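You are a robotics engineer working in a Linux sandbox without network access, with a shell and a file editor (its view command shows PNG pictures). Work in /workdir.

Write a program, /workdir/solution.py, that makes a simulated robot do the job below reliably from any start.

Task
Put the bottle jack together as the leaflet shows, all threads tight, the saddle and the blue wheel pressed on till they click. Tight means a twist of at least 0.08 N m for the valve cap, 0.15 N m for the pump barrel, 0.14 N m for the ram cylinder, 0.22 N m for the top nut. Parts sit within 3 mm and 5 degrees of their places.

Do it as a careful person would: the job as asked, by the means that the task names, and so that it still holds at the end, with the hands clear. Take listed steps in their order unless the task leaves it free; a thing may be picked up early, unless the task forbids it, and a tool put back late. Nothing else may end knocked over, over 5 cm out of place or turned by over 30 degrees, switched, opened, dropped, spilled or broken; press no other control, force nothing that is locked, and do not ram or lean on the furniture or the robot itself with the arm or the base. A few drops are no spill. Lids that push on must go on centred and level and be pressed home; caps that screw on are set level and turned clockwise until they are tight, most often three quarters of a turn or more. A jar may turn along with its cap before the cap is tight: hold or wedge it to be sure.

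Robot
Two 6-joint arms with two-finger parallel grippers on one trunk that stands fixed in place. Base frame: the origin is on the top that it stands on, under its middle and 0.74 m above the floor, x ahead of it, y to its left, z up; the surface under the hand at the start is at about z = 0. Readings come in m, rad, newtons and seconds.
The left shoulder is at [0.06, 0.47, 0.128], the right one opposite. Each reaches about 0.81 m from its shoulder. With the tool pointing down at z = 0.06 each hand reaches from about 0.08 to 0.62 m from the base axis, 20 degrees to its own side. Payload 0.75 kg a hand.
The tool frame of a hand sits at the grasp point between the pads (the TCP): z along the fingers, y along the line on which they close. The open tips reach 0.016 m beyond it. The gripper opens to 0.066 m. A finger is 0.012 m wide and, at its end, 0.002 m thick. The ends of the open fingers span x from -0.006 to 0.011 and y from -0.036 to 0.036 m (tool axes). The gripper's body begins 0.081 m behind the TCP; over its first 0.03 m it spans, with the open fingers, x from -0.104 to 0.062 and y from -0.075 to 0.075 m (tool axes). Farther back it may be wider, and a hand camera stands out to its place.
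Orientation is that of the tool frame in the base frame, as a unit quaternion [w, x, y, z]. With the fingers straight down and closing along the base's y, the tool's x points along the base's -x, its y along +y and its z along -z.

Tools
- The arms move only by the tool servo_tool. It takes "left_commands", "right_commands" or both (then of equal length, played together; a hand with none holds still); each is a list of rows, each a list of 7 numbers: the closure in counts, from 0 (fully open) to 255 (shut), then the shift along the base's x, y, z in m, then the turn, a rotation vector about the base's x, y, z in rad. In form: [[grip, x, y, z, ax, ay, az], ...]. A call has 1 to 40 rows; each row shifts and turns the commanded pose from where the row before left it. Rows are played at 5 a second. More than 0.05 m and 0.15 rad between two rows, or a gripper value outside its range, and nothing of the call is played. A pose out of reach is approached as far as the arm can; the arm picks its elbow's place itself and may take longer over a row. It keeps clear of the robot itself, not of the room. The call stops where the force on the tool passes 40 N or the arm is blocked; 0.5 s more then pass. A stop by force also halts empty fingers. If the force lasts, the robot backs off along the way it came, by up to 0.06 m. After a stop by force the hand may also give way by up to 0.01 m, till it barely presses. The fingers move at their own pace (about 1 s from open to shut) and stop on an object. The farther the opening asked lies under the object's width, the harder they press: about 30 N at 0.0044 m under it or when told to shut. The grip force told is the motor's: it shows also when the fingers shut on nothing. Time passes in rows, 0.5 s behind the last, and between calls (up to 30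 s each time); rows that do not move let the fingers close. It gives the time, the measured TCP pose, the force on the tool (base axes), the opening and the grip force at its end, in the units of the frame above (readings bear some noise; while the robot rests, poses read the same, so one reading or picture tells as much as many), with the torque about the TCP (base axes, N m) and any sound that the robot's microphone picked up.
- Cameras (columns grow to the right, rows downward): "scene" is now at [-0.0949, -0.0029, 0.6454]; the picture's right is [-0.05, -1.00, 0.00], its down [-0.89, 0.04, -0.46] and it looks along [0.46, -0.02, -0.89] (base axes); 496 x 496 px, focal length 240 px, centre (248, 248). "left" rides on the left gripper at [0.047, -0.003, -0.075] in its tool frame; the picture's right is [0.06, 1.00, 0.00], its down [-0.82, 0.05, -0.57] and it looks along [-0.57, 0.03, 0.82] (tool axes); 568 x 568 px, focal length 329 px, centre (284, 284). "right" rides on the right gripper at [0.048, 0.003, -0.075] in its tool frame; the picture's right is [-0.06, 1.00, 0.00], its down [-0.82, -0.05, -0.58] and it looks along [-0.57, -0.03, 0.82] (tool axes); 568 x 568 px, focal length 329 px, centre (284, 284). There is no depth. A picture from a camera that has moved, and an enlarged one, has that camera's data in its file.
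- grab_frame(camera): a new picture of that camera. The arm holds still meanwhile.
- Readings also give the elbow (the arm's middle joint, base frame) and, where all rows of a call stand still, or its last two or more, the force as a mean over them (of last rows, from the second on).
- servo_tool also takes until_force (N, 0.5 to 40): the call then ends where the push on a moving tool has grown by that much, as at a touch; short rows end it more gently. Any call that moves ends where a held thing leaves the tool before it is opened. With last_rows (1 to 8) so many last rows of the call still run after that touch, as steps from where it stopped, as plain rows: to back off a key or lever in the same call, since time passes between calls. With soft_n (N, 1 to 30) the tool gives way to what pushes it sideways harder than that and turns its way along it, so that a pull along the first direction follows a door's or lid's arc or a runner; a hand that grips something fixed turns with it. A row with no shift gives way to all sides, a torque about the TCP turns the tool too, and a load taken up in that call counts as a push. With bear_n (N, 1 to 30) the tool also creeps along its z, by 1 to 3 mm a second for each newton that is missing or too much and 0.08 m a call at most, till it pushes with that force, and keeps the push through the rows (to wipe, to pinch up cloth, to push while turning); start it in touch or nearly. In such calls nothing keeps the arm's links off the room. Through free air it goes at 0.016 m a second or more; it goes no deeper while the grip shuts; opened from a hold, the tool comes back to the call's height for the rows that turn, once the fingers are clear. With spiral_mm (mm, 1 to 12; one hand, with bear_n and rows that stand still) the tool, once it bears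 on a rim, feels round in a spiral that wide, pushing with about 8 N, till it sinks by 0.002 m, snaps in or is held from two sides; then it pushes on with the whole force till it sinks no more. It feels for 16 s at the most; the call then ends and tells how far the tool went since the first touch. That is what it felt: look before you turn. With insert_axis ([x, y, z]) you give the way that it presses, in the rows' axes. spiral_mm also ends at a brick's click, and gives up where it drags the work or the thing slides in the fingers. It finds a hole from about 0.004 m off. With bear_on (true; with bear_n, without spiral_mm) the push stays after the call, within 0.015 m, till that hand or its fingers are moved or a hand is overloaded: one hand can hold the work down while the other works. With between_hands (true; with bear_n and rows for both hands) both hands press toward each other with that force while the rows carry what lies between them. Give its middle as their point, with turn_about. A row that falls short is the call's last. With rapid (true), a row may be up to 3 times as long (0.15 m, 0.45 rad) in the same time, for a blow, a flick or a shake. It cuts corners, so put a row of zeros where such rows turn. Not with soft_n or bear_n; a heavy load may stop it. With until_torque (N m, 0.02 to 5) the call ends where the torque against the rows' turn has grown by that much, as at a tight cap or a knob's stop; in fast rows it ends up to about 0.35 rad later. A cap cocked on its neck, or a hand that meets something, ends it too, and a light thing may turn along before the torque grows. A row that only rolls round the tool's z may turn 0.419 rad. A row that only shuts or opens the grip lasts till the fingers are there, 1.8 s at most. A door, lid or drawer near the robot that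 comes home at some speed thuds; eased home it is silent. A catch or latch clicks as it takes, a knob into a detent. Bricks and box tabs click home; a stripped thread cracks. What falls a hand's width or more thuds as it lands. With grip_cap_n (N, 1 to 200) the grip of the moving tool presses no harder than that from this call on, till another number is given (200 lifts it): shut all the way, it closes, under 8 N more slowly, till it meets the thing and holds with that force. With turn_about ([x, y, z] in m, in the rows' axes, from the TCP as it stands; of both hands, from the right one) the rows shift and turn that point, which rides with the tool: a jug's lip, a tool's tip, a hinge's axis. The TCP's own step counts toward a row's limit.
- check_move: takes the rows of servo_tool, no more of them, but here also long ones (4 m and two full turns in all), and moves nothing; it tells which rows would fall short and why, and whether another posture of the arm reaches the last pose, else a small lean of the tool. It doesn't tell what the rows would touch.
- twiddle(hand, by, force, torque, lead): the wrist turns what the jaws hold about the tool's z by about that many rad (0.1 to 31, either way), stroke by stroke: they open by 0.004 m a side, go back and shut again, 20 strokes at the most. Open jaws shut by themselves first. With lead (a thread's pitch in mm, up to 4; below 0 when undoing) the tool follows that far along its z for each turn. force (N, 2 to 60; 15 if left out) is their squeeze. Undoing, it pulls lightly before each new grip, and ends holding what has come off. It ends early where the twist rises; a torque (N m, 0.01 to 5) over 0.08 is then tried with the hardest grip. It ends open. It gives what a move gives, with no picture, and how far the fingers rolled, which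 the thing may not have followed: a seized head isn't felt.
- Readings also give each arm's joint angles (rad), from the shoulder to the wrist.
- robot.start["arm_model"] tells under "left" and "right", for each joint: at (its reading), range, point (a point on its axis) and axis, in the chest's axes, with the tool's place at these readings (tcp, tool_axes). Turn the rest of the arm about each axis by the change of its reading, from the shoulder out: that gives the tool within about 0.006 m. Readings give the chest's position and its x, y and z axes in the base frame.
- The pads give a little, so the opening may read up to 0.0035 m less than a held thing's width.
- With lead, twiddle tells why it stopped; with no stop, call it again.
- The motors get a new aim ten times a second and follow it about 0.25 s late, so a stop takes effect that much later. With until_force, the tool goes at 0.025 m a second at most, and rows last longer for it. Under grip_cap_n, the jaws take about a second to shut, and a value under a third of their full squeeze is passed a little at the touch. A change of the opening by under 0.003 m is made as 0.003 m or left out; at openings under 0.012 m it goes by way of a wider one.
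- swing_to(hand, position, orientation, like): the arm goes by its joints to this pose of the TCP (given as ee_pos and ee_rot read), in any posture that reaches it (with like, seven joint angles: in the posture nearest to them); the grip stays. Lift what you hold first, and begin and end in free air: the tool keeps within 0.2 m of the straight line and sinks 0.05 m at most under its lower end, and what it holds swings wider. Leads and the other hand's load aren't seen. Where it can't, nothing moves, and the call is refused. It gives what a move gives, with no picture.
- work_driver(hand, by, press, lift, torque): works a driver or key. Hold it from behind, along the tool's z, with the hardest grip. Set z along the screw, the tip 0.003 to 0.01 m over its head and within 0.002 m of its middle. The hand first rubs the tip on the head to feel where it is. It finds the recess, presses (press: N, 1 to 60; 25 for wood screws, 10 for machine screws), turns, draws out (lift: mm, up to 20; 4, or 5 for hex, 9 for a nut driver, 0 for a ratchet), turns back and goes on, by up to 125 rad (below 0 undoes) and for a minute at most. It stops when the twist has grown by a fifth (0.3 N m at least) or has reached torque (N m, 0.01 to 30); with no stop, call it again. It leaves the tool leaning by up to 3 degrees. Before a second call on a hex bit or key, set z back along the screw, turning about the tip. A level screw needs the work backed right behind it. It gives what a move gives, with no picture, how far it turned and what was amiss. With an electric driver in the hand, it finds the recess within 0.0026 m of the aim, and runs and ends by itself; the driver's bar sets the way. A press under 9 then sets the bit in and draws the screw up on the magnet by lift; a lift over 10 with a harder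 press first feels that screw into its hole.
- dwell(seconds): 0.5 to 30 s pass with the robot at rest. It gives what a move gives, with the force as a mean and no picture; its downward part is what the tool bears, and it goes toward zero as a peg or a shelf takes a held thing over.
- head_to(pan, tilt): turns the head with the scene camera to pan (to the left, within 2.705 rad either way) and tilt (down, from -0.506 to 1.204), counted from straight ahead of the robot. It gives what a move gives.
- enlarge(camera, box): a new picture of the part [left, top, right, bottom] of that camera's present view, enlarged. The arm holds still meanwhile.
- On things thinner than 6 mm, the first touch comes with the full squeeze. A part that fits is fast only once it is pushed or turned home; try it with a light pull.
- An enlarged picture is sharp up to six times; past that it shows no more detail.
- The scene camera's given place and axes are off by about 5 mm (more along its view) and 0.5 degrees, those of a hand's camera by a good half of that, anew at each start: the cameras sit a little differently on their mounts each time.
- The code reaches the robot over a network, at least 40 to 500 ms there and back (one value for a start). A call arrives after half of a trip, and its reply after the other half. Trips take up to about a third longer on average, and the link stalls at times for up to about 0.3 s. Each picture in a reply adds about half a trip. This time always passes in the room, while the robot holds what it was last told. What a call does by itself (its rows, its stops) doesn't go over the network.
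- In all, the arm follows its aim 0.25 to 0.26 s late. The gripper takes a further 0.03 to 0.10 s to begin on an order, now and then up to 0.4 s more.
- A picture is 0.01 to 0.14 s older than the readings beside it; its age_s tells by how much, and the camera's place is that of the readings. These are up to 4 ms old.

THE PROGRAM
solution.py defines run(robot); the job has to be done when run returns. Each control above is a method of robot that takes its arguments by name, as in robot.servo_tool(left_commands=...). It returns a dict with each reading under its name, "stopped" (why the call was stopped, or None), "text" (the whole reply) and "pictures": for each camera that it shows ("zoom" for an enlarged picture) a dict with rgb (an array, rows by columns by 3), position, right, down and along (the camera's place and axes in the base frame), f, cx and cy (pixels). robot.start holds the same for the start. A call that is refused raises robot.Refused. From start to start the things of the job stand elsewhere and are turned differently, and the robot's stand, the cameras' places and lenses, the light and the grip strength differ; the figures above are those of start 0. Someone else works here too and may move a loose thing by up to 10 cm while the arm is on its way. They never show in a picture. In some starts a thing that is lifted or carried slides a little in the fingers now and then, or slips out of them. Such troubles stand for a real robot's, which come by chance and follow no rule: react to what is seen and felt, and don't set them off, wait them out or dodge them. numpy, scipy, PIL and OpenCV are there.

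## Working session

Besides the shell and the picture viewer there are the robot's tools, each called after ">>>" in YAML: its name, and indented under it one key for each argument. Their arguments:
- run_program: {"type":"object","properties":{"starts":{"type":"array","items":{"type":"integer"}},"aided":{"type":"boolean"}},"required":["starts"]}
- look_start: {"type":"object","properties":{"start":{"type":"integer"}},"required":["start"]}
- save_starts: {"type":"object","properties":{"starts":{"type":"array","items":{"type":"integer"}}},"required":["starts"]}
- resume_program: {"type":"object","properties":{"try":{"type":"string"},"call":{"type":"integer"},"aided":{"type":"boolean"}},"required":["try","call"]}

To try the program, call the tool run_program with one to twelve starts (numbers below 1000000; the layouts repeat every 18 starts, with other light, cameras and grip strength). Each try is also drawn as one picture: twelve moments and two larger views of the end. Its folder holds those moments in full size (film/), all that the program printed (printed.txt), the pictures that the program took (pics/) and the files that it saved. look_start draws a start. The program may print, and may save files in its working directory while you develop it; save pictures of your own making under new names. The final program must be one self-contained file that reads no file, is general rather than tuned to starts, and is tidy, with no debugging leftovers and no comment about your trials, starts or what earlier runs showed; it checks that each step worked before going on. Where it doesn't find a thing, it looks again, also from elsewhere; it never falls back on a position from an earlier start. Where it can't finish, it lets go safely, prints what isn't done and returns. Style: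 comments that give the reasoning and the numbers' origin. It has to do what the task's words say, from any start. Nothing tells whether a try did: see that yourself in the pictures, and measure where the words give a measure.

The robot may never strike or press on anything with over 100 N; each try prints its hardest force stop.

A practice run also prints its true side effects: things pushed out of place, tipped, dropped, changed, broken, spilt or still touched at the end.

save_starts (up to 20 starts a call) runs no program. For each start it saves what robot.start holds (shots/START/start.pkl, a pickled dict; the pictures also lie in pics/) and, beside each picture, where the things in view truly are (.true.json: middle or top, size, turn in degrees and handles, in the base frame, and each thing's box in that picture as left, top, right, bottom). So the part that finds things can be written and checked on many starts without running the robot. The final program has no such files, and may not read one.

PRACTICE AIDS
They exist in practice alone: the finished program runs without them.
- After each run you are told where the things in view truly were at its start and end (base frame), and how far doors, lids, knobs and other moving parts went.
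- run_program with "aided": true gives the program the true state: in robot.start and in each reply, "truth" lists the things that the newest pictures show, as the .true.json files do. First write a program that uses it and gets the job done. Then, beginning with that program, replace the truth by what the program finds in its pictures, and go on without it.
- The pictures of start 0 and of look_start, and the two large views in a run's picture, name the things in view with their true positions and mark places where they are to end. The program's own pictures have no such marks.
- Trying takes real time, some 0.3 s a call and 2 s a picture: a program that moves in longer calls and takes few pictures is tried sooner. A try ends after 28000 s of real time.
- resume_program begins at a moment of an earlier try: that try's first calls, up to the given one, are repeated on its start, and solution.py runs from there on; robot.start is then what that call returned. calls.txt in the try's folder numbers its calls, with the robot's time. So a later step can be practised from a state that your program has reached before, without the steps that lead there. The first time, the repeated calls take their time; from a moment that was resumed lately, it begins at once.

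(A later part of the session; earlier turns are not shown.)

```bash
cd /workdir/dev; cat m3_vision.py m4_find.py m5_arm.py
```

```text
# ---------------------------------------------------------------- pictures and edges

class Picture:
    """One picture. T is the camera's pose, with x to the right, y down and z along the view."""

    def __init__(self, shot):
        self.raw = shot["rgb"]  # DEV
        self.rgb = cv2.GaussianBlur(shot["rgb"].astype(np.float32), (0, 0), 0.7)
        self.f, self.centre = shot["f"], np.array([shot["cx"], shot["cy"]]) - 0.5
        axes = Rotation.from_matrix(np.c_[shot["right"], shot["down"], shot["along"]])
        self.T = pose(shot["position"], axes.as_matrix())
        self.size = np.array(self.rgb.shape[1::-1])
        self.hues = None

    def pixels(self, points):
        """Where points, given in the camera's axes, are in the picture."""
        return points[..., :2] / np.maximum(points[..., 2:], 1e-3) * self.f + self.centre

    def rays(self, pixels):
        flat = (np.asarray(pixels, float) - self.centre) / self.f
        return unit(np.concatenate([flat, np.ones(flat.shape[:-1] + (1,))], axis=-1))

    def inside(self, pixels, margin=3):
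        return np.all((pixels > margin) & (pixels < self.size - 1 - margin), axis=-1)

    def colours(self, pixels):
        pixels = pixels.astype(np.float32)
        return cv2.remap(self.rgb, pixels[..., 0], pixels[..., 1], cv2.INTER_LINEAR,
                         borderMode=cv2.BORDER_REPLICATE)


class Outline:
    """The edges of one body that the camera should see, given what hides it."""

    def __init__(self, pic, solids, T, others=()):
        points, tangents = map(np.vstack, zip(*(s.edges(inv(T)[:3, 3]) for s in solids)))
        seen = carry(T, points)
        at = pic.pixels(seen)
        along = pic.pixels(seen + 0.1 * MM * tangents @ T[:3, :3].T) - at
        # An edge that points at the camera has no direction in the picture.
        keep = np.flatnonzero(pic.inside(at) & (seen[:, 2] > 0.02)
                              & (np.linalg.norm(along, axis=1) > 0.2 * 0.1 * MM * pic.f / seen[:, 2]))
        at, normal = at[keep], unit(along[keep])[:, ::-1] * [1, -1]
        depth = np.linalg.norm(seen[keep], axis=1)
        aside = normal * (0.25 * MM * pic.f / depth)[:, None]
        bodies = [(solids, T), *others]
        (far0, own0, stuff0, n0), (far1, own1, stuff1, n1) = (
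            cast(bodies, pic.rays(at + s * aside)) for s in (-1, 1))
        free0, free1 = far0 > depth - 2.5 * MM, far1 > depth - 2.5 * MM
        # Beside the outline of a round wall, the body itself comes well before the edge.
        visible = ((own0 == 0) & (free1 | free0 & (own1 == 0))) | ((own1 == 0) & free0)
        with np.errstate(invalid="ignore"):
            gap = np.abs(far0 - far1) > 3 * MM
        unlike = stuff0 != stuff1
        crease = np.sum(n0 * n1, axis=1) < np.cos(25 * DEG)
        use = visible & (unlike | gap | crease)
        self.index, self.points, self.normal = keep[use], points[keep[use]], normal[use]
        self.sides = np.c_[stuff0, stuff1][use]
        # Faces of one stuff differ by shading alone, which is less sure than a change of stuff.
        self.weight = np.where(unlike, 1.0, np.where(gap, 0.6, 0.35))[use]


def contrast(pic, outline, at, reach):
    """How much of an edge there is at each step across the outline, within reach pixels.
    Shadows change brightness but hardly the hue, so a change of hue counts more."""
    steps = np.arange(-reach - 1, reach + 2)
    across = at[:, None] + steps[:, None] * outline.normal[:, None]
    along = (outline.normal[:, ::-1] * [1, -1])[:, None]
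    rgb = sum(pic.colours(across + k * along) for k in (-1.2, 0, 1.2)) / 3
    change = (rgb[:, 2:] - rgb[:, :-2]) / 2
    mean = cv2.blur(rgb, (7, 1))[:, 1:-1]
    level = np.linalg.norm(mean, axis=2) + 25
    bright = np.sum(change * unit(mean), axis=2)
    hue = change - bright[..., None] * unit(mean)
    strength = np.sqrt(bright ** 2 + 6 * np.sum(hue ** 2, axis=2)) / level
    # Where red paint meets anything else, the redness must change the right way.
    sign = (outline.sides[:, 1] == RED).astype(float) - (outline.sides[:, 0] == RED)
    redder = 4 * (hue[..., 0] - hue[..., 1]) * sign[:, None] / level
    return np.where(sign[:, None] != 0, np.clip(np.minimum(strength, redder), 0, None), strength)


def nearest_edges(strength, spread):
    """For each row the offset of the best edge, favouring near ones, and how sure it is."""
    reach = strength.shape[1] // 2
    left, mid, right = strength[:, :-2], strength[:, 1:-1], strength[:, 2:]
    steps = np.arange(1 - reach, reach)
    sure = mid / (mid + 0.04)
    merit = np.where((mid > left) & (mid >= right), sure * np.exp(-0.5 * (steps / spread) ** 2), 0)
    k = np.arange(len(mid)), merit.argmax(axis=1)
    fine = 0.5 * (left[k] - right[k]) / np.minimum(left[k] - 2 * mid[k] + right[k], -1e-9)
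    return steps[k[1]] + np.clip(fine, -0.5, 0.5), np.where(merit[k] > 0, sure[k], 0) ** 2


def fit(pic, solids, T, doubt, others=(), reach=6, prior=None, axes=np.eye(4)):
    """Fit a body's pose in the camera's axes to the edges in the picture. doubt holds the standard
    deviations of its prior pose along and about axes, a frame given in its own. Gives the pose, the
    share of the outline that lies on edges, and the 6 x 6 information that the picture gave."""
    prior = T if prior is None else prior
    change = step_map(axes)
    stiff = change.T @ np.diag(1 / np.square(doubt)) @ change
    info, share = np.zeros((6, 6)), 0.0
    for n, spread in enumerate(np.geomspace(max(reach / 2, 1.5), 1.5, 6)):
        if n % 3 == 0:
            outline = Outline(pic, solids, T, others)
            if len(outline.points) < 12:
                return T, 0.0, info
        at = pic.pixels(carry(T, outline.points))
        offset, sure = nearest_edges(contrast(pic, outline, at, int(2 * spread) + 2), spread)
        goal = np.sum(at * outline.normal, axis=1) + offset
        for _ in range(3):
            seen = carry(T, outline.points)
            miss = goal - np.sum(pic.pixels(seen) * outline.normal, axis=1)
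            lever = np.c_[outline.normal, -np.sum(outline.normal * seen[:, :2], axis=1) / seen[:, 2]]
            lever = (lever * pic.f / seen[:, 2:]) @ T[:3, :3]
            J = np.c_[lever, np.cross(outline.points, lever)]
            # Neighbouring points err alike, so each counts as if it were unsure by 1.5 pixels.
            w = outline.weight * sure / (1 + (miss / (0.55 * spread)) ** 2) ** 2 / 1.5 ** 2
            info = (J.T * w) @ J
            T = nudged(T, np.linalg.solve(info + stiff, (J.T * w) @ miss + stiff @ step_between(T, prior)))
        share = np.sum(outline.weight * np.sqrt(sure) * (np.abs(miss) < 1.3)) / np.sum(outline.weight)
    return T, share, info


def mosaic(shots):
    """One picture from enlarged parts of the same view."""
    cx, cy = max(s["cx"] for s in shots), max(s["cy"] for s in shots)
    corners = [(round(cx - s["cx"]), round(cy - s["cy"])) for s in shots]
    h, w = shots[0]["rgb"].shape[:2]
    rgb = np.zeros((max(y for _, y in corners) + h, max(x for x, _ in corners) + w, 3), np.uint8)
    for (x, y), shot in zip(corners, shots):
        rgb[y:y + h, x:x + w] = shot["rgb"]
    return Picture({**shots[0], "rgb": rgb, "cx": cx, "cy": cy})


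# ---------------------------------------------------------------- finding things by colour

GREY, MIRROR, HIDDEN = STEEL, 9, 10   # what a pixel is to look like, beside the stuffs above
MAIN_HUE = {"base": RED, "tank": RED, "handle": RED, "valve": BRASS, "pin": BRASS, "washer": COPPER,
            "wheel": BLUE}


def hues(pic):
    """Each pixel's class by its hue against the table's. Shadows shift the two logarithms by under
    0.1; grey things lie 0.3 toward blue, brass 0.5 from it, and red paint 0.8 toward red."""
    if pic.hues is None:
        rgb = cv2.GaussianBlur(pic.rgb, (0, 0), 0.8) + 6
        red, blue = np.log(rgb[..., 0] / rgb[..., 1]), np.log(rgb[..., 2] / rgb[..., 1])
        r, b, lit = red[::3, ::3], blue[::3, ::3], rgb[::3, ::3, 1] > 35
        tan = lit & (r > -0.05) & (r < 0.45) & (b < -0.12) & (b > -0.85) & (r - b > 0.22)
        if tan.sum() > 200:
            red, blue = red - np.median(r[tan]), blue - np.median(b[tan])
        label = np.full(red.shape, TABLE, np.uint8)
        label[blue - 0.5 * red > 0.17] = GREY
        label[blue < -0.3] = BRASS
        label[(red > 0.25) & (blue < 0.05 - 0.15 * red) & (red > -0.8 * blue)] = COPPER
        label[(red > 0.4) & (blue >= 0.05 - 0.15 * red)] = RED
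        label[(red > 0.05) & (blue > 0.27)] = RED   # paint with a sheen on it
        label[blue - red > 1.0] = BLUE
        pic.hues = label
    return pic.hues


def looks(pic, stuff, rays, normal):
    """The class that a surface shows. Bright steel shows the grey room only where it mirrors
    something above the horizon; elsewhere it takes on the colour of what lies around it."""
    rising = (rays - 2 * np.sum(rays * normal, axis=1)[:, None] * normal) @ pic.T[2, :3] > 0.1
    look = np.where(np.isin(stuff, (BLACK, PAPER, FINGER)), GREY, stuff)
    return np.where((stuff == STEEL) & ~rising, MIRROR, look)


class Stencil:
    """The classes that a body should show, on every step-th pixel of a box around it."""

    def __init__(self, pic, solids, T, others=()):
        seen = carry(T, np.vstack([s.points[::3] for s in solids]))
        at = pic.pixels(seen)
        self.step = max(1, int(np.sqrt(np.prod(np.ptp(at, axis=0))) / 28))
        rim = max(2, int(3 * MM * pic.f / seen[:, 2].mean() / self.step))
        self.corner = np.maximum(at.min(axis=0) // self.step - rim - 1, -40).astype(int)
        end = np.minimum(at.max(axis=0) // self.step + rim + 2, pic.size // self.step + 40).astype(int)
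        end = np.maximum(end, self.corner + 1)
        grid = np.stack(np.meshgrid(*map(np.arange, self.corner, end)), axis=-1) * self.step
        rays = pic.rays(grid.reshape(-1, 2))
        _, owner, stuff, normal = cast([(solids, T), *others], rays)
        self.look = np.where(owner > 0, HIDDEN, looks(pic, stuff, rays, normal)).reshape(grid.shape[:2])
        self.body = (owner == 0).reshape(grid.shape[:2])
        grown = cv2.dilate(self.body.astype(np.uint8), np.ones((2 * rim + 1,) * 2, np.uint8)) > 0
        self.rim = grown & (owner < 0).reshape(grid.shape[:2])

    def scores(self, label, reach):
        """For each shift within reach steps: the share of the body that shows its colour, less the
        share of its surroundings that shows one of its colours too."""
        small = label[::self.step, ::self.step]
        pad = reach + 42
        small = cv2.copyMakeBorder(small, pad, pad, pad, pad, cv2.BORDER_CONSTANT, value=HIDDEN)
        (x, y), (h, w) = self.corner + pad - reach, self.look.shape
        window = small[y:y + h + 2 * reach, x:x + w + 2 * reach]
        sure = self.body & (self.look != MIRROR) & (self.look != TABLE)
        total = np.zeros((2 * reach + 1,) * 2, np.float32)
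        if sure.sum() < 8 or window.shape != (h + 2 * reach, w + 2 * reach):
            return total
        for hue in np.unique(self.look[sure]):
            share = np.mean(self.look[sure] == hue)
            weight = (sure & (self.look == hue)) / sure.sum() - min(1, 3 * share) * self.rim / max(self.rim.sum(), 1)
            shows = (window == hue) | ((window == COPPER) & (hue == RED))   # red that mirrors the table
            total += cv2.matchTemplate(shows.astype(np.float32), weight.astype(np.float32), cv2.TM_CCORR)
        return total


def on_plane(pic, pixel, height):
    """The place at that height which a pixel shows."""
    ray = pic.rays(pixel) @ pic.T[:3, :3].T
    return pic.T[:3, 3] + ray * (height - pic.T[2, 3]) / np.minimum(ray[..., 2:], -0.05)


def middle(solids):
    points = np.vstack([s.points for s in solids])
    return (points.min(axis=0) + points.max(axis=0)) / 2


def best_shift(pic, solids, T, reach, others=()):
    """The pixel, within reach of where the middle of a body is expected, at which its colours are
    best shown, and the score there. T is in the camera's axes."""
    stencil = Stencil(pic, solids, T, others)
    steps = int(reach / stencil.step) + 1
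    scores = stencil.scores(hues(pic), steps)
    row, column = np.unravel_index(scores.argmax(), scores.shape)
    return scores[row, column], pic.pixels(carry(T, middle(solids))) + (np.array([column, row]) - steps) * stencil.step


def match(pic, solids, T, reach, others=()):
    """Slide a body over the table, by up to reach pixels, to where its colours are. Gives the
    score and the pose; T is in the base frame."""
    score, pixel = best_shift(pic, solids, inv(pic.T) @ T, reach, others)
    centre = carry(T, middle(solids))
    return score, shifted(T, on_plane(pic, pixel, centre[2]) - centre)


def settle(pic, solids, T, others=(), reach=4, slack=0.3 * MM):
    """Fit a body that rests on the table to the picture's edges. Gives its pose, which still
    rests as it did, and a score of up to 1 from its colours and edges."""
    centre = carry(T, middle(solids))
    frame = pose(centre)
    doubt = [5 * MM, 5 * MM, slack, 0.002, 0.002, 0.1]
    found, share, _ = fit(pic, solids, inv(pic.T) @ T, doubt, others, reach, axes=inv(T) @ frame)
    colour = Stencil(pic, solids, found, others).scores(hues(pic), 0)[0, 0]
    moved = pic.T @ found @ inv(T) @ frame
    level = pose([*moved[:2, 3], centre[2]], Z * yaw_of(moved)) @ inv(frame) @ T
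    return level, (colour + min(share / 0.75, 1)) / 2


def patches(pic, hue, free):
    """The patches of one class where free allows, as (middle pixel, half size in pixels, area in m^2)."""
    mask = cv2.morphologyEx(((hues(pic) == hue) & free).astype(np.uint8), cv2.MORPH_OPEN, np.ones((2, 2)))
    mask = cv2.morphologyEx(mask, cv2.MORPH_CLOSE, np.ones((5, 5)))
    _, _, stats, centres = cv2.connectedComponentsWithStats(mask)
    found = []
    for (x, y, w, h, area), centre in zip(stats[1:], centres[1:]):
        scale = np.linalg.norm(on_plane(pic, centre, 0.015) - pic.T[:3, 3]) / pic.f
        if area * scale ** 2 > 50 * MM ** 2:
            found.append((centre, max(w, h) / 2, area * scale ** 2))
    return found


def sightings(pic, kind, rests, free, others=()):
    """Where a thing of that kind could be in the picture, as a list of (score, pose)."""
    solids, hue = SHAPE[kind], MAIN_HUE.get(kind, GREY)
    found = []
    for pixel, half, area in patches(pic, hue, free):
        for rest, period in rests:
            marked = [s for s in solids if s.stuff == hue] or solids
            centre = carry(rest, middle(marked))
            if hue == GREY and rest[2, 2] > 0.9:
                centre[2] = carry(rest, 2 * middle(solids) * Z)[2]
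            length = np.ptp(carry(rest, np.vstack([s.points for s in solids]))[:, :2], axis=0).max()
            trials = []
            for yaw in np.arange(0, period, max(6 * DEG, min(20 * DEG, 0.018 / length))) if period else [0]:
                T = pose(on_plane(pic, pixel, centre[2]), Z * yaw) @ pose(-centre) @ rest
                if not trials:
                    shown = Stencil(pic, solids, inv(pic.T) @ T)
                    scale = np.linalg.norm(carry(T, middle(marked)) - pic.T[:3, 3]) / pic.f * shown.step
                    if area < 0.3 * np.sum(shown.look == hue) * scale ** 2:
                        break
                trials.append(match(pic, solids, T, half + 4))
            trials.sort(key=lambda trial: -trial[0])
            kept = []
            for score, T in trials:
                if score > max(0.35, trials[0][0] - 0.15) and all(np.linalg.norm(turn_of(inv(T) @ K)) > 0.5 for K in kept):
                    kept.append(T)
            for T in kept[:3]:
                T = match(pic, solids, T, 4)[1]
                T, score = settle(pic, solids, T, others, reach=8)
                found.append((score, T))
    return sorted(found, key=lambda sighting: -sighting[0])


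def find_leaflet(pic):
    """The leaflet's foot is a straight notch in the table as seen from above: paper behind it,
    table before it and beside its ends. Gives the score, of up to 1, and the pose."""
    cell = 4 * MM
    xs, ys = np.arange(0.25, 0.8, cell), np.arange(-0.6, 0.6, cell)
    grid = np.stack([*np.meshgrid(xs, ys, indexing="ij"), np.zeros((len(xs), len(ys)))], axis=-1)
    notch = np.zeros((20, 131), np.float32)
    notch[:5, 13:-13], notch[5:10, 13:-13] = 1 / 525, -1 / 525
    notch[10:, :13] = notch[10:, -13:] = 1 / 260
    notch[10:, 13:26] = notch[10:, -26:-13] = -1 / 260
    best = (0, None)
    for yaw in np.arange(-15, 15.1, 1) * DEG:
        at = pic.pixels(carry(inv(pic.T) @ pose(rot=Z * yaw), grid)).astype(np.float32)
        table = cv2.remap((hues(pic) == TABLE).astype(np.float32), at[..., 0], at[..., 1], cv2.INTER_LINEAR)
        scores = cv2.matchTemplate(table, notch, cv2.TM_CCORR) / 2
        i, j = np.unravel_index(scores.argmax(), scores.shape)
        if scores[i, j] > best[0]:
            best = scores[i, j], pose(rot=Z * yaw) @ pose((xs[i + 5] - cell / 2, ys[j + 65], 0))
    return best


def open_table(pic, bodies=()):
    """The pixels that show a place within the arms' reach and are not covered by one of the bodies."""
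    step = 4
    grid = np.stack(np.meshgrid(*(np.arange(0, n + step, step) for n in pic.size)), axis=-1)
    x, y, _ = np.moveaxis(on_plane(pic, grid, 0), -1, 0)
    free = (x > -0.08) & (x < 0.72) & (np.abs(y) < 0.6)
    owner = cast([(solids, inv(pic.T) @ T) for solids, T in bodies], pic.rays(grid[free]))[1]
    free[free] = owner < 0
    free = cv2.erode(free.astype(np.uint8), np.ones((3, 3)), borderValue=1)
    return np.kron(free, np.ones((step, step), np.uint8))[2:pic.size[1] + 2, 2:pic.size[0] + 2] > 0


# ---------------------------------------------------------------- the arms
# Lengths and ranges are those of robot.start["arm_model"]. Angles about a link's own length count
# the same way round for both arms here; the left arm reads them with the other sign.

SHOULDER = {"left": np.array([0.06, 0.47, 0.128]), "right": np.array([0.06, -0.47, 0.128])}
UPPER_ARM, FOREARM, HAND = np.array([0.06, 0, 0.3]), 0.3, 0.1997
CRANK = np.arctan2(UPPER_ARM[0], UPPER_ARM[2])
# The ranges less what the joints may be misread by. Elbow and wrist also stay clear of being
# straight, where a small step of the tool would take a large one of the joints.
LOWEST = np.array([-2.9, -1.7, CRANK + 0.4, -2.9, 0.3, -2.9])
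HIGHEST = np.array([2.9, 1.12, 2.9, 2.9, 2.08, 2.9])
DOWN = turn(Y * np.pi)   # the tool's axes when it points straight down


def links(side, q):
    """The elbow, the wrist and the tool's pose at these joint angles."""
    upper = turn(Z * q[0]) @ turn(Y * q[1])
    lower = upper @ turn(Y * q[2])
    tool = lower @ turn(Z * q[3]) @ turn(Y * q[4]) @ turn(Z * q[5])
    elbow = SHOULDER[side] + upper @ UPPER_ARM
    wrist = elbow + lower[:, 2] * FOREARM
    return elbow, wrist, pose(wrist + tool[:, 2] * HAND, tool)


def tool_at(side, q):
    return links(side, q)[2]


def joints_for(side, T):
    """The joint angles for a pose of the tool, with the elbow up. Out of reach, the elbow is straight."""
    x, y, z = T[:3, 3] - T[:3, 2] * HAND - SHOULDER[side]
    upper = np.linalg.norm(UPPER_ARM)
    bend = np.arccos(np.clip((x * x + y * y + z * z - upper ** 2 - FOREARM ** 2) / (2 * upper * FOREARM), -1, 1))
    lift = np.arctan2(np.hypot(x, y), z) - np.arctan2(FOREARM * np.sin(bend), upper + FOREARM * np.cos(bend))
    waist = np.arctan2(y, x)
    R = (turn(Z * waist) @ turn(Y * (lift + bend))).T @ T[:3, :3]
    return np.array([waist, lift - CRANK, bend + CRANK, np.arctan2(R[1, 2], R[0, 2]),
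                     np.arccos(np.clip(R[2, 2], -1, 1)), np.arctan2(R[2, 1], -R[2, 0])])


def leeway(q):
    """How far the joints are from their bounds; negative beyond them."""
    return min(np.min(q - LOWEST), np.min(HIGHEST - q))


def along(side, A, B, step=5 * MM):
    """Joint angles along the straight way from one pose of the tool to another."""
    n = int(max(np.linalg.norm(B[:3, 3] - A[:3, 3]) / step, np.linalg.norm(turn_of(inv(A) @ B)) / 0.1)) + 1
    return [joints_for(side, between(A, B, k / n)) for k in range(n + 1)]


def row_between(A, B):
    return np.r_[B[:3, 3] - A[:3, 3], turn_of(B[:3, :3] @ A[:3, :3].T)]


OPEN = 66 * MM
# By how much its aim must lead a joint before it slides, from small steps to and fro.
STICTION = np.array([3.5, 12, 9, 2.5, 4.5, 2.5]) * 1e-3


class Arm:
    """One arm. Its joints are misread by constant offsets, and its camera is mounted a little
    otherwise than told; once both are known, q and T are its true angles and the tool's true pose."""

    def __init__(self, robot, side):
        self.robot, self.side = robot, side
        self.offsets = np.zeros(6)
        self.lead = np.zeros(6)   # how far each joint's aim is from where it would rest without friction
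        self.closure = 0
        self.load = None          # the thing in the fingers, and its pose in the tool's axes
        self.note(robot.start)
        self.told_mount = inv(self.T) @ Picture(robot.start["pictures"][side]).T
        self.mount = self.told_mount

    def note(self, reply):
        w, *xyz = reply[self.side + "_ee_rot"]
        self.read = joints_for(self.side, pose(reply[self.side + "_ee_pos"], Rotation.from_quat([*xyz, w]).as_matrix()))
        self.width = reply[self.side + "_width"]
        self.force = np.array(reply.get(self.side + "_mean force", reply[self.side + "_force"]))
        return reply

    @property
    def q(self):
        return self.read + self.offsets

    @property
    def T(self):
        return tool_at(self.side, self.q)

    def as_read(self, q):
        return tool_at(self.side, q - self.offsets)

    def look(self, box=None):
        """A picture from the hand's camera, or of a part of its view, with the camera's true pose."""
        if box is None:
            pic = Picture(self.robot.grab_frame(camera=self.side)["pictures"][self.side])
        else:
            pic = Picture(self.robot.enlarge(camera=self.side, box=box)["pictures"]["zoom"])
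        pic.read = joints_for(self.side, pic.T @ inv(self.told_mount))
        pic.T = tool_at(self.side, pic.read + self.offsets) @ self.mount
        return pic

    def in_view(self, load=True):
        """The fingers and what they hold, as bodies in the camera's axes."""
        bodies = [(finger_solids(round(self.width / MM)), inv(self.mount))]
        if load and self.load:
            bodies.append((SHAPE[self.load[0].kind], inv(self.mount) @ self.load[1]))
        return bodies

    def play(self, steps, **options):
        """Play rows of shifts and turns, in as many calls as it takes, unless one is stopped."""
        rows = [[int(self.closure), *map(float, step)] for step in steps]
        for first in range(0, len(rows), 40):
            reply = self.note(self.robot.servo_tool(**{self.side + "_commands": rows[first:first + 40]}, **options))
            if reply["stopped"]:
                break
        return reply

    def follow(self, way, speed=0.03, **options):
        """Go by a list of joint angles, starting and ending gently. speed is in m a row; the tool
        turns by 4 rad for each m of that, which keeps under the 0.15 rad that a row may have."""
        way = np.array([self.q, *way])
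        fine = np.vstack([np.linspace(a, b, int(np.abs(b - a).max() / 0.02) + 1, endpoint=False)
                          for a, b in zip(way, way[1:])] + [way[-1]])
        poses = [self.as_read(q) for q in fine]
        steps = np.array([row_between(a, b) for a, b in zip(poses, poses[1:])])
        done = np.r_[0, np.cumsum(np.maximum(np.linalg.norm(steps[:, :3], axis=1),
                                             np.linalg.norm(steps[:, 3:], axis=1) / 4) + 1e-9)]
        count = int(done[-1] / speed) + 1
        pace = np.convolve(np.ones(count), np.ones(min(count, 3)))
        marks = np.r_[0, np.cumsum(pace)] / pace.sum() * done[-1]
        stops = np.array([np.interp(marks, done, joint) for joint in fine.T]).T
        poses = [self.as_read(q) for q in stops]
        steps = [row_between(a, b) for a, b in zip(poses, poses[1:])]
        reply = self.play(steps, **options)
        for change in np.diff(stops, axis=0):
            self.lead = np.clip(self.lead + change, -STICTION, STICTION)
        return reply

    def step_to(self, T, **options):
        """One short step to a pose, aiming each joint that is to move ahead by its stiction."""
        change = joints_for(self.side, T) - self.q
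        lead = 0.8 * STICTION * np.clip(change / 0.004, -1, 1)
        aim, before = change + lead - self.lead, self.read
        row = row_between(self.as_read(self.q), self.as_read(self.q + aim))
        count = int(max(np.linalg.norm(row[:3]) / 0.015, np.linalg.norm(row[3:]) / 0.08)) + 1
        reply = self.play([row / count] * count, **options)
        self.lead = np.clip(self.lead + aim - (self.read - before), -STICTION, STICTION)
        return reply

    def settle_at(self, T, within=1.0 * MM, point=(0, 0, 0.015), tries=6):
        """Step toward a pose until a point that rides with the tool is where it should be."""
        for _ in range(tries):
            if self.off(T, point) < within:
                return True
            self.step_to(T)
        return self.off(T, point) < within

    def off(self, T, point):
        """How far the tool is from a pose; a degree counts like a millimetre."""
        return max(np.linalg.norm(carry(self.T, point) - carry(T, point)),
                   np.linalg.norm(turn_of(inv(T) @ self.T)) * MM / DEG)

    def open_to(self, width):
        """Set the opening for the rows to come."""
        self.closure = round(255 * np.clip(1 - width / OPEN, 0, 1))

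    def grip(self, width, **options):
        self.open_to(width)
        return self.play([np.zeros(6)], **options)
```

```bash
cd /workdir/dev; cat m6_room.py m7_bench.py m8_plan.py m9_job.py
```

```text
# ---------------------------------------------------------------- keeping clear

def link_solid(a, b, radius):
    length = np.linalg.norm(b - a)
    return rod(FINGER, radius, -30, length / MM + 30, at=a / MM, rot=swing(Z, (b - a) / length))


def arm_bodies(side, q, width=OPEN):
    elbow, wrist, T = links(side, q)
    return [(PALM + finger_solids(round(width / MM)), T),
            ([link_solid(SHOULDER[side], elbow, 60), link_solid(elbow, wrist, 40)], np.eye(4))]


# The mast with its foot, and the arms' pedestals.
STAND = [rod(FINGER, 52, 0, 40), box(FINGER, -200, 32, -32, 32, 0, 700),
         *(rod(FINGER, 112, 0, 45, at=(60, y, 0)) for y in (470, -470)),
         *(rod(FINGER, 75, 0, 170, at=(60, y, 0)) for y in (470, -470))]


@functools.lru_cache(64)
def hand_skin(width):
    """Points on the hand in the tool's axes, each with the room that it wants beyond that of the tips."""
    points = np.vstack([s.skin((3.5 if k % 4 == 0 else 8) * MM) for k, s in enumerate(finger_solids(width))]
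                       + [s.skin(12 * MM) for s in PALM])
    return points, np.interp(points[:, 2], [-0.08, 0.0], [4 * MM, 0])


class Room:
    """What an arm must keep clear of: the table, the robot's stand and a list of bodies."""

    def __init__(self, side, bodies):
        self.side = side
        self.solids = [(solid, inv(T)) for solids, T in [(STAND, np.eye(4)), *bodies] for solid in solids]
        self.centres = np.array([carry(inv(back), solid.centre) for solid, back in self.solids])
        self.radii = np.array([solid.radius for solid, _ in self.solids])

    def gap(self, points, wants=0.0, enough=0.04):
        """The least distance of points from anything, less what each wants; at most enough."""
        wants = np.broadcast_to(wants, len(points))
        least = min(enough, np.min(points[:, 2] - wants))
        low, high = (points - wants[:, None]).min(axis=0), (points + wants[:, None]).max(axis=0)
        away = np.linalg.norm(self.centres - np.clip(self.centres, low, high), axis=1) - self.radii
        for k in np.argsort(away):
            if away[k] > max(least, 0):
                break
            solid, back = self.solids[k]
            least = min(least, np.min(solid.gaps(carry(back, points)) - wants))
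        return least

    def clearance(self, q, width, load=None, enough=0.04, tips=True):
        """How much room the arm has at these joint angles. load holds points that ride with the tool."""
        elbow, wrist, T = links(self.side, q)
        points, wants = hand_skin(round(width / MM))
        if not tips:
            points, wants = points[points[:, 2] < 0], wants[points[:, 2] < 0]
        points = carry(T, points)
        least = self.gap(points, wants, enough)
        least = self.gap(np.linspace(elbow, wrist, 8), 0.045, least)
        if load is not None:
            least = self.gap(carry(T, load), 0, least)
        # With the wrist bent far, the bracket on the hand can meet the arm's own forearm.
        back = unit(elbow - wrist)
        reach = (points - wrist) @ back
        if np.any((reach > 0.06) & (np.linalg.norm(points - wrist - reach[:, None] * back, axis=1) < 0.045)):
            least = min(least, -0.001)
        return least

    def way(self, start, goal, width, load=None, margin=0.025):
        """Joint angles that lead from start to goal through free air, or None. Two trees of free
        steps grow toward each other from the ends. Near an end that has less room than the margin,
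        so much less is asked."""
        ends = [(q, min(self.clearance(q, width, load), margin) - 1.5 * MM) for q in (start, goal)]
        # How far the hand gets by a radian of each joint, roughly.
        lever = np.array([0.5, 0.5, 0.4, 0.2, 0.25, 0.1])

        def free(a, b):
            count = int(np.linalg.norm((b - a) * lever) / 0.012) + 1
            for k in sorted(range(1, count + 1), key=lambda k: -(k & -k)):
                q = a + (b - a) * k / count
                need = min(margin, *(room + 0.15 * np.linalg.norm((q - end) * lever) for end, room in ends))
                if self.clearance(q, width, load, need) < need:
                    return False
            return True

        if free(start, goal):
            return [goal]
        chance = np.random.default_rng(0)
        trees = [[(start, None)], [(goal, None)]]
        for n in range(600):
            mine, other = trees[n % 2], trees[1 - n % 2]
            centre = between(tool_at(self.side, mine[0][0]), tool_at(self.side, other[0][0]), chance.random() ** 2)
            spread = 0.03 + n * 0.0004
            q = joints_for(self.side, shifted(centre, chance.normal(size=3) * spread + Z * 2 * spread))
            q = np.clip(q + chance.normal(size=6) * spread * [0, 1, 1, 2, 4, 4], LOWEST, HIGHEST)
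            nodes = [min(tree, key=lambda node: np.linalg.norm((node[0] - q) * lever)) for tree in (mine, other)]
            if free(nodes[0][0], q):
                mine.append((q, nodes[0]))
                if free(nodes[1][0], q):
                    way = [q]
                    for node in nodes:
                        way.reverse()
                        while node:
                            way.append(node[0])
                            node = node[1]
                    return self.shortened(way if n % 2 == 0 else way[::-1], free)[1:]
        return None

    @staticmethod
    def shortened(way, free):
        """Cut the corners of a way where there is room."""
        for _ in range(2):
            way = [p for a, b in zip(way, way[1:]) for p in (a, (a + b) / 2)] + [way[-1]]
            short, k = [way[0]], 0
            while k < len(way) - 1:
                k = next((j for j in range(len(way) - 1, k + 1, -1) if free(way[k], way[j])), k + 1)
                short.append(way[k])
            way = short
        return way


# ---------------------------------------------------------------- the bench and what is on it

class Trouble(Exception):
    """A step went otherwise than it should."""


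class Thing:
    def __init__(self, kind, T):
        self.kind, self.T = kind, T

    @property
    def body(self):
        return SHAPE[self.kind], self.T

    @property
    def centre(self):
        return carry(self.T, middle(SHAPE[self.kind]))

    def overlaps(self, other):
        points = carry(inv(other.T) @ self.T, np.vstack([s.skin(6 * MM) for s in SHAPE[self.kind]] + [middle(SHAPE[self.kind])]))
        return min(s.gaps(points).min() for s in SHAPE[other.kind]) < 0


def seen_by(pic, bodies):
    return [(solids, inv(pic.T) @ T) for solids, T in bodies]


# Where a hand waits: outside the scene camera's view of the table.
PARKED = {side: joints_for(side, pose((0.25, SHOULDER[side][1], 0.28), DOWN)) for side in SHOULDER}


class Bench:
    """What is known of the table, and the ways to look at it and to move over it."""

    def __init__(self, robot):
        self.robot = robot
        self.arms = {side: Arm(robot, side) for side in SHOULDER}
        self.base = None
        self.fitted = []              # the parts on the jack, with their poses in the base's axes
        self.loose = []
        self.fixtures = []
        self.scene_error = np.zeros(3)   # by how much the scene camera misplaces things

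    def jack(self):
        if self.base is None:
            return []
        return [self.base.body] + [(SHAPE[part.kind], self.base.T @ part.T) for part in self.fitted]

    def bodies(self, without=()):
        jack = [] if self.base in without else self.jack()
        return jack + [thing.body for thing in self.loose + self.fixtures if thing not in without]

    def room(self, arm, without=(), more=()):
        others = [body for other in self.arms.values() if other is not arm
                  for body in arm_bodies(other.side, other.q, other.width)]
        return Room(arm.side, self.bodies(without) + others + list(more))

    def travel(self, arm, q, more=(), margin=0.025):
        """Bring an arm through free air to these joint angles."""
        load = None
        if arm.load:
            thing, held = arm.load
            load = carry(held, np.vstack([s.skin(8 * MM) for s in SHAPE[thing.kind]]))
        way = self.room(arm, more=more).way(arm.q, q, arm.width, load, margin)
        if way is None:
            raise Trouble("no free way for the %s arm" % arm.side)
        return arm.follow(way)

    def park(self, *arms, more=()):
        for arm in arms:
            if np.abs(arm.q - PARKED[arm.side]).max() > 0.15:
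                self.travel(arm, PARKED[arm.side], more)

    # ------------------------------------------------------------ the view from the head

    def overview(self):
        """The table as the scene camera sees it: as a whole, and put together from enlarged parts."""
        shot = self.robot.grab_frame(camera="scene")["pictures"]["scene"]
        side, size = int(0.5 * shot["f"]), shot["rgb"].shape[1]
        tiles = []
        for row, columns in enumerate(([-1.5, -0.5, 0.5], [-2, -1, 0, 1])):
            top = int(shot["cy"] - 0.46 * shot["f"]) + row * side
            for column in columns:
                left = int(np.clip(shot["cx"] + column * side, 0, size - side))
                tiles.append(self.robot.enlarge(camera="scene", box=[left, top, left + side, top + side])["pictures"]["zoom"])
        pics = Picture(shot), mosaic(tiles)
        for pic in pics:
            pic.T = shifted(pic.T, -self.scene_error)
        return pics

    def take_stock(self, pic, wanted, any_rest=False):
        """Add to the loose things those of the wanted kinds that the picture shows."""
        robot = [(STAND, np.eye(4))] + [b for arm in self.arms.values() for b in arm_bodies(arm.side, arm.q, arm.width)]
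        known = self.bodies()
        free = open_table(pic, robot + known) & (pic.rgb.max(axis=2) > 0)
        found = [(score, Thing(kind, T)) for kind in set(wanted)
                 for score, T in sightings(pic, kind, RESTS[kind][:None if any_rest else 1], free, seen_by(pic, known))]
        wanted = list(wanted)
        for score, thing in sorted(found, key=lambda sighting: -sighting[0]):
            if score > 0.6 and thing.kind in wanted and not any(thing.overlaps(t) or t.overlaps(thing) for t in self.loose):
                thing.score = score
                self.loose.append(thing)
                wanted.remove(thing.kind)
        return wanted

    def survey(self):
        """Clear the view, and find the leaflet, the base and the parts."""
        # The hands start over everything, and the straight way to the side leads up and off the leaflet.
        for arm in self.arms.values():
            arm.follow(along(arm.side, arm.T, tool_at(arm.side, PARKED[arm.side])))
        self.robot.head_to(pan=0, tilt=1.05)
        whole, close = self.overview()
        score, T = find_leaflet(whole)
        self.fixtures = [Thing("leaflet", T)]
        self.take_stock(close, ["base"])
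        self.base = self.loose.pop()
        missing = self.take_stock(close, [kind for kind in COUNT if kind != "base" for _ in range(COUNT[kind])])
        return whole, close, missing

    # ------------------------------------------------------------ learning the arms' errors

    def base_in(self, pic, arm):
        """The base's pose in the camera's axes and how sure that is, when the camera may be turned
        by several degrees from how it is thought to be."""
        solids, best = SHAPE["base"], (0, None, None)
        others = seen_by(pic, self.bodies(without=[self.base])) + arm.in_view()
        for roll in (0, -5 * DEG, 5 * DEG):
            T = inv(pic.T) @ self.base.T
            sight = unit(carry(T, middle(solids)))
            T = pose(rot=sight * roll) @ T
            T = pose(rot=swing(sight, pic.rays(best_shift(pic, solids, T, 0.25 * pic.f, others)[1]))) @ T
            for reach in (20, 10, 5):
                T, share, info = fit(pic, solids, T, [0.015] * 3 + [0.1] * 3, others, reach)
            if share > best[0]:
                best = share, T, info
            if share > 0.6:
                break
        return best

    def viewpoints(self, arm, count):
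        """Joint angles from which the base is seen so as to tell the most about the arm's errors."""
        chance, room = np.random.default_rng(1), self.room(arm)
        aim, offers = carry(self.base.T, [0, 0, 0.03]), []
        for _ in range(400):
            rot = turn(np.r_[chance.normal(size=2) * 0.45, 0]) @ turn(Z * chance.uniform(-np.pi, np.pi)) @ DOWN
            # The base is to be a little above the picture's middle, where the fingers don't hide it.
            sight = carry(arm.mount, unit([0, -0.3, 1]) * chance.uniform(0.19, 0.27))
            q = joints_for(arm.side, pose(aim - rot @ sight, rot))
            if leeway(q) > 0 and (rot @ unit(sight - arm.mount[:3, 3]))[2] < -0.6 and room.clearance(q, OPEN, enough=0.05) > 0.045:
                camera = tool_at(arm.side, q) @ arm.mount
                J = np.array([step_between(camera, tool_at(arm.side, q + 1e-4 * e) @ arm.mount) / 1e-4 for e in np.eye(6)])
                J = np.c_[J.T, np.eye(6), step_map(inv(self.base.T) @ camera)[:, [0, 1, 5]]]
                offers.append((q, J.T @ np.diag(1 / np.square([0.5 * MM] * 3 + [0.003] * 3)) @ J))
        known, chosen = np.diag(1 / np.r_[ARM_DOUBT, [0.02] * 3] ** 2), []
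        for _ in range(min(count, len(offers))):
            q, info = offers.pop(int(np.argmax([np.linalg.slogdet(known + info)[1] for _, info in offers])))
            known, chosen = known + info, chosen + [q]
        return sorted(chosen, key=lambda q: q[5])

    def solve_arms(self, views):
        """Joint offsets and camera mounts that explain the views, and the base's poses. A view is (arm,
        angles as read, the base in the camera's axes, weights, number of the base's place)."""
        arms, guess = list(self.arms.values()), self.base.T
        places = max(view[4] for view in views) + 1
        doubt = np.r_[ARM_DOUBT, ARM_DOUBT, [0.1, 0.1, 1] * places]

        def unpack(x):
            x = x * doubt
            return ({arm: (e[:6], nudged(arm.told_mount, e[6:])) for arm, e in zip(arms, x[:24].reshape(2, 12))},
                    [nudged(guess, [dx, dy, 0, 0, 0, yaw]) for dx, dy, yaw in x[24:].reshape(-1, 3)])

        def misses(x):
            errors, bases = unpack(x)
            return np.concatenate([weights @ step_between(seen, inv(tool_at(arm.side, read + errors[arm][0]) @ errors[arm][1]) @ bases[place])
                                   for arm, read, seen, weights, place in views] + [x])

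        result = least_squares(misses, np.zeros(len(doubt)), method="lm")
        return 2 * result.cost, *unpack(result.x)

    def calibrate(self):
        """Look at the base from several sides with each hand, and work out the arms' errors from that."""
        views, cost, place = [], 0, 0
        for arm in self.arms.values():
            for q in self.viewpoints(arm, 7):
                self.travel(arm, q, margin=0.045)
                pic = arm.look()
                share, seen, info = self.base_in(pic, arm)
                log("view", arm.side, share, q, pic=pic, seen=seen)
                if share < 0.5:
                    continue
                # The joints' readings have steps of 1.5 mrad, which bounds what a view can tell.
                floor = step_map(inv(seen)) @ np.diag([0.3 * MM] * 3 + [0.0012] * 3)
                weights = np.linalg.cholesky(np.linalg.inv(np.linalg.inv(info) + floor @ floor.T)).T
                result = self.solve_arms(views + [(arm, pic.read, seen, weights, place)])
                if result[0] > cost + 60:   # far more than the six numbers of a view may add: it was moved
                    place += 1
                    result = self.solve_arms(views + [(arm, pic.read, seen, weights, place)])
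                views.append((arm, pic.read, seen, weights, place))
                cost, errors, bases = result
                arm.offsets, arm.mount = errors[arm]
                self.base.T = bases[-1]
                log("  cost", cost, place, arm.offsets / DEG, step_between(arm.told_mount, arm.mount) * 1e3, self.base.T[:2, 3] * 1e3, yaw_of(self.base.T) / DEG)
            self.park(arm)
        for arm in self.arms.values():
            arm.offsets, arm.mount = errors[arm]


# How far the six joints, and the camera's place and turn, are apt to be off, as the task gives it.
ARM_DOUBT = np.array([2 * DEG] * 6 + [2.5 * MM] * 3 + [0.35 * DEG] * 3)


# ---------------------------------------------------------------- where to take hold

PAD = np.array([2, 0, 10]) * MM   # the middle of the pads' flat ends, in the tool's axes

# For each kind: its width between the fingers and the places along its axis at which it may be taken,
# in mm, the best first. They leave the fingertips clear of what the part goes into.
HOLDS = {
    "valve": (12, [22.5, 13]), "cap": (28.1, [15]), "washer": (27, [5, 7.2]), "barrel": (25, [29, 22]),
    "seal": (53, [5.5, 7.2]), "cylinder": (30.7, [100, 70]), "ram": (22, [126, 90]), "tank": (49, [72, 50]),
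    "nut": (46.2, [14]), "wheel": (24, [11.5]), "saddle": (31, [10.5]), "spring": (22, [14.5, 10]),
    "plunger": (25, [40]), "lever": (15.8, [52]), "pin": (20, [46]), "handle": (22, [95]),
}
SCREWED = {"cap": 0.08, "barrel": 0.15, "cylinder": 0.14, "nut": 0.22}   # N m, from the task
SPARE = 9 * MM   # how far each finger opens beyond a part


class Seat:
    """A part's place in the base's axes. It comes from the side that way points to, and starts to
    go in depth before it; from clear before it on, the hand is free to go any way."""

    def __init__(self, kind, at, depth, clear=0, axis=Z, way=None):
        self.kind, self.T = kind, pose(np.array(at) * MM, swing(Z, axis))
        self.depth, self.clear = depth * MM, max(depth, clear) * MM
        self.way = axis if way is None else way


# The leaflet's steps 2 to 17.
STEPS = [
    *(Seat("valve", (*port, 17), 13.7) for port in PORTS),
    *(Seat("cap", (*port, 22), 8.7, 19) for port in PORTS),
    Seat("washer", (*STUD, PLATE), 12.8),
    Seat("barrel", (*STUD, 19.5), 10.3),
    Seat("seal", (*RING, PLATE), 11.2),
    Seat("cylinder", (*RING, PLATE), 11.2),
    Seat("ram", (*RING, PLATE), 115),
    Seat("tank", (*RING, 22), 30, 141),
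    Seat("seal", (*RING, 106.5), 5, 57),
    Seat("nut", (*RING, 111.5), 20.5, 52),
    Seat("wheel", (*WHEEL_STUD, 21.3), 10.4),
    Seat("saddle", (*RING, 153.5), 9.5),
    Seat("spring", (*STUD, 55.5), 5),
    Seat("plunger", (*STUD, 40), 20.5, 36),
    Seat("lever", (14, 0, 92), 17.5, axis=X, way=Z),
    Seat("pin", (PIVOT[0], 19.5, PIVOT[2]), 34, axis=-Y),
    Seat("handle", (85, 0, 92), 36, axis=X),
]


def hold_on(station, lean, roll):
    """The tool's pose in a part's axes. With no lean it comes from the part's far end."""
    return pose((0, 0, station * MM), turn(Z * roll) @ DOWN @ turn(Y * lean)) @ pose(-PAD)


def rolls(kind):
    return np.arange(0, FULL, {"nut": FULL / 6, "lever": HALF}.get(kind, 15 * DEG))


def ways_to_hold(kind):
    return [(station, lean * DEG) for station in HOLDS[kind][1] for lean in range(-165, 181, 15)]


class Site:
    """A pose at which a part lies, or is to be set, and how well each arm can hold it there."""

    def __init__(self, bench, thing, T, seat=None):
        self.bench, self.kind, self.T, self.seat = bench, thing.kind, T, seat
        self.rooms = {arm: Room(arm.side, bench.bodies(without=[thing])) for arm in bench.arms.values()}
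        self.known = {}

    def stations(self, tool):
        """The poses that the tool passes, from the hold on outward."""
        if self.seat is not None:
            out = self.bench.base.T[:3, :3] @ self.seat.way
            return [shifted(tool, out * d) for d in (0, self.seat.depth, self.seat.clear + 0.015)]
        return [tool, nudged(tool, [0, 0, -0.03, 0, 0, 0]), nudged(tool, [0, 0, -0.07, 0, 0, 0]), shifted(tool, Z * 0.04)]

    def cost(self, arm, tool, bound=np.inf):
        """How awkward it is to hold the part here with the tool at that pose; infinite if it can't be."""
        tilt = np.arccos(np.clip(-tool[2, 2], -1, 1))
        if abs(tool[2, 1]) > 0.1 or tilt > 70 * DEG or (self.seat and self.kind in SCREWED and tilt > 5 * DEG):
            return np.inf
        way = np.array([joints_for(arm.side, T) for T in self.stations(tool)])
        spare = min(map(leeway, way))
        cost = tilt ** 2 + 0.03 * abs(way[0][5]) + 3 * max(0, 0.15 - spare)
        if spare < 0 or cost > bound or np.ptp(way, axis=0).max() > 1.5:
            return np.inf
        width = min(OPEN, HOLDS[self.kind][0] * MM + 2 * SPARE)
        # The fingertips come close to things by design. What counts is the room for the rest.
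        room = min(self.rooms[arm].clearance(q, width, enough=0.012, tips=False) for q in way)
        tips = min(self.rooms[arm].clearance(way[0], w, enough=0) for w in (width, HOLDS[self.kind][0] * MM))
        if room < 1.5 * MM or tips < (-1.5 * MM if self.seat else 0):
            return np.inf
        return cost + 0.5 * (1 - room / 0.012) ** 2

    def best(self, arm, hold):
        """The least cost of a hold over the rolls about the part's axis, and the tool's pose for it."""
        if (arm, hold) not in self.known:
            best = np.inf, None
            for roll in rolls(self.kind):
                tool = self.T @ hold_on(*hold, roll)
                cost = self.cost(arm, tool, best[0])
                if cost < best[0]:
                    best = cost, tool
            self.known[arm, hold] = best
        return self.known[arm, hold]


def best_move(start, goal):
    """The easiest way to take a part from one site to another: (cost, arm, hold)."""
    best = np.inf, None, None
    for arm in start.rooms:
        for hold in ways_to_hold(start.kind):
            cost = 0.2 * HOLDS[start.kind][1].index(hold[0]) + start.best(arm, hold)[0]
            if cost < best[0]:
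                cost += goal.best(arm, hold)[0]
                if cost < best[0]:
                    best = cost, arm, hold
    return best


# ---------------------------------------------------------------- the job

class Job(Bench):

    def other(self, arm):
        return next(other for other in self.arms.values() if other is not arm)

    def refind(self, arm, pic, thing, reach=0.025):
        """Correct a loose thing's pose from a hand's picture; gives the score."""
        solids = SHAPE[thing.kind]
        others = seen_by(pic, self.bodies(without=[thing])) + arm.in_view()
        far = np.linalg.norm(thing.centre - pic.T[:3, 3])
        T = match(pic, solids, thing.T, reach * pic.f / far, others)[1]
        for reach in (12, 5):
            T, score = settle(pic, solids, T, others, reach)
        log("refind", thing.kind, score, (T - thing.T)[:3, 3] * 1e3, pic=pic, kind=thing.kind, T=T, others=arm.in_view() and arm.width)
        if score > 0.6:
            thing.T = T
        return score

    def pick(self, thing, arm, tool):
        width = HOLDS[thing.kind][0] * MM
        hold = inv(thing.T) @ tool
        self.park(self.other(arm))
        arm.open_to(width + 2 * SPARE)
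        self.travel(arm, joints_for(arm.side, nudged(tool, [0, 0, -0.07, 0, 0, 0])))
        if self.refind(arm, arm.look(), thing) < 0.6:
            raise Trouble("the %s is not where it was" % thing.kind)
        tool = thing.T @ hold
        near = nudged(tool, [0, 0, -0.025, 0, 0, 0])
        arm.follow(along(arm.side, arm.T, near), speed=0.015)
        arm.settle_at(near, 2.5 * MM)
        arm.settle_at(tool, 0.8 * MM)
        log("at hold", step_between(tool, arm.T) * 1e3)
        arm.grip(0)
        log("gripped", arm.width * 1e3, step_between(tool, arm.T) * 1e3)
        if abs(arm.width - width) > 3.5 * MM:
            raise Trouble("the fingers did not close on the %s" % thing.kind)
        held = inv(arm.T) @ thing.T
        # The fingers have brought it into the middle between them.
        arm.load = thing, shifted(held, -Y * carry(held, carry(hold, PAD))[1])
        self.loose.remove(thing)
        arm.follow(along(arm.side, arm.T, shifted(arm.T, Z * 0.045)), speed=0.012)

    def check_load(self, arm, pic):
        thing, held = arm.load
        doubt = [2 * MM, 0.7 * MM, 2 * MM, 1 * DEG, 4 * DEG, 1 * DEG]
        T = prior = inv(arm.mount) @ held
        for reach in (12, 5):
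            T, share, _ = fit(pic, SHAPE[thing.kind], T, doubt, arm.in_view(load=False), reach, prior, inv(held) @ pose(PAD))
        seen = arm.mount @ T
        log("load", thing.kind, share, step_between(pose(PAD), seen @ inv(held) @ pose(PAD)) * 1e3, arm.width * 1e3, pic=pic, kind=thing.kind, Tc=T, mount=arm.mount, width=arm.width)
        arm.load = thing, seen
        return share

    def check_base(self, arm, pic):
        others = seen_by(pic, self.jack()[1:] + [t.body for t in self.loose]) + arm.in_view()
        T = prior = inv(pic.T) @ self.base.T
        for reach in (12, 5):
            T, share, _ = fit(pic, SHAPE["base"], T, [4 * MM, 4 * MM, 1.5 * MM, 0.3 * DEG, 0.3 * DEG, 2 * DEG], others, reach, prior)
        seen = pic.T @ T
        log("base", share, step_between(self.base.T, seen) * 1e3, Tc=T)
        if share > 0.45:
            self.base.T = pose([*seen[:2, 3], 0], Z * yaw_of(seen))
        return seen

    def aim(self, arm, S, tool):
        """The tool's pose that puts its load at S, turned about the load's axis so as to be like tool."""
        thing, held = arm.load
        spin = yaw_of(inv(S) @ tool @ held)
        if thing.kind == "lever":
            spin = np.round(spin / HALF) * HALF
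        return S @ pose(rot=Z * spin) @ inv(held)

    def bring(self, arm, seat, tool):
        """Bring the load to just before its seat. Gives the tool's pose with it seated, and the way out."""
        thing, _ = arm.load
        out = self.base.T[:3, :3] @ seat.way
        self.travel(arm, joints_for(arm.side, shifted(self.aim(arm, self.base.T @ seat.T, tool), out * (seat.clear + 0.02))))
        for back in (seat.clear + 0.006, seat.depth + 0.003):
            pic = arm.look()
            self.check_load(arm, pic)
            tool = self.aim(arm, self.check_base(arm, pic) @ seat.T, tool)
            goal = shifted(tool, out * back)
            arm.follow(along(arm.side, arm.T, shifted(goal, out * 0.004)), speed=0.012) if arm.off(goal, PAD) > 0.03 else None
            tip = arm.load[1][:3, 3]
            arm.settle_at(goal, 0.6 * MM, tip)
            log("before", back * 1e3, (carry(arm.T, tip) - carry(goal, tip)) * 1e3, turn_of(inv(goal) @ arm.T) / DEG)
        return tool, out
```

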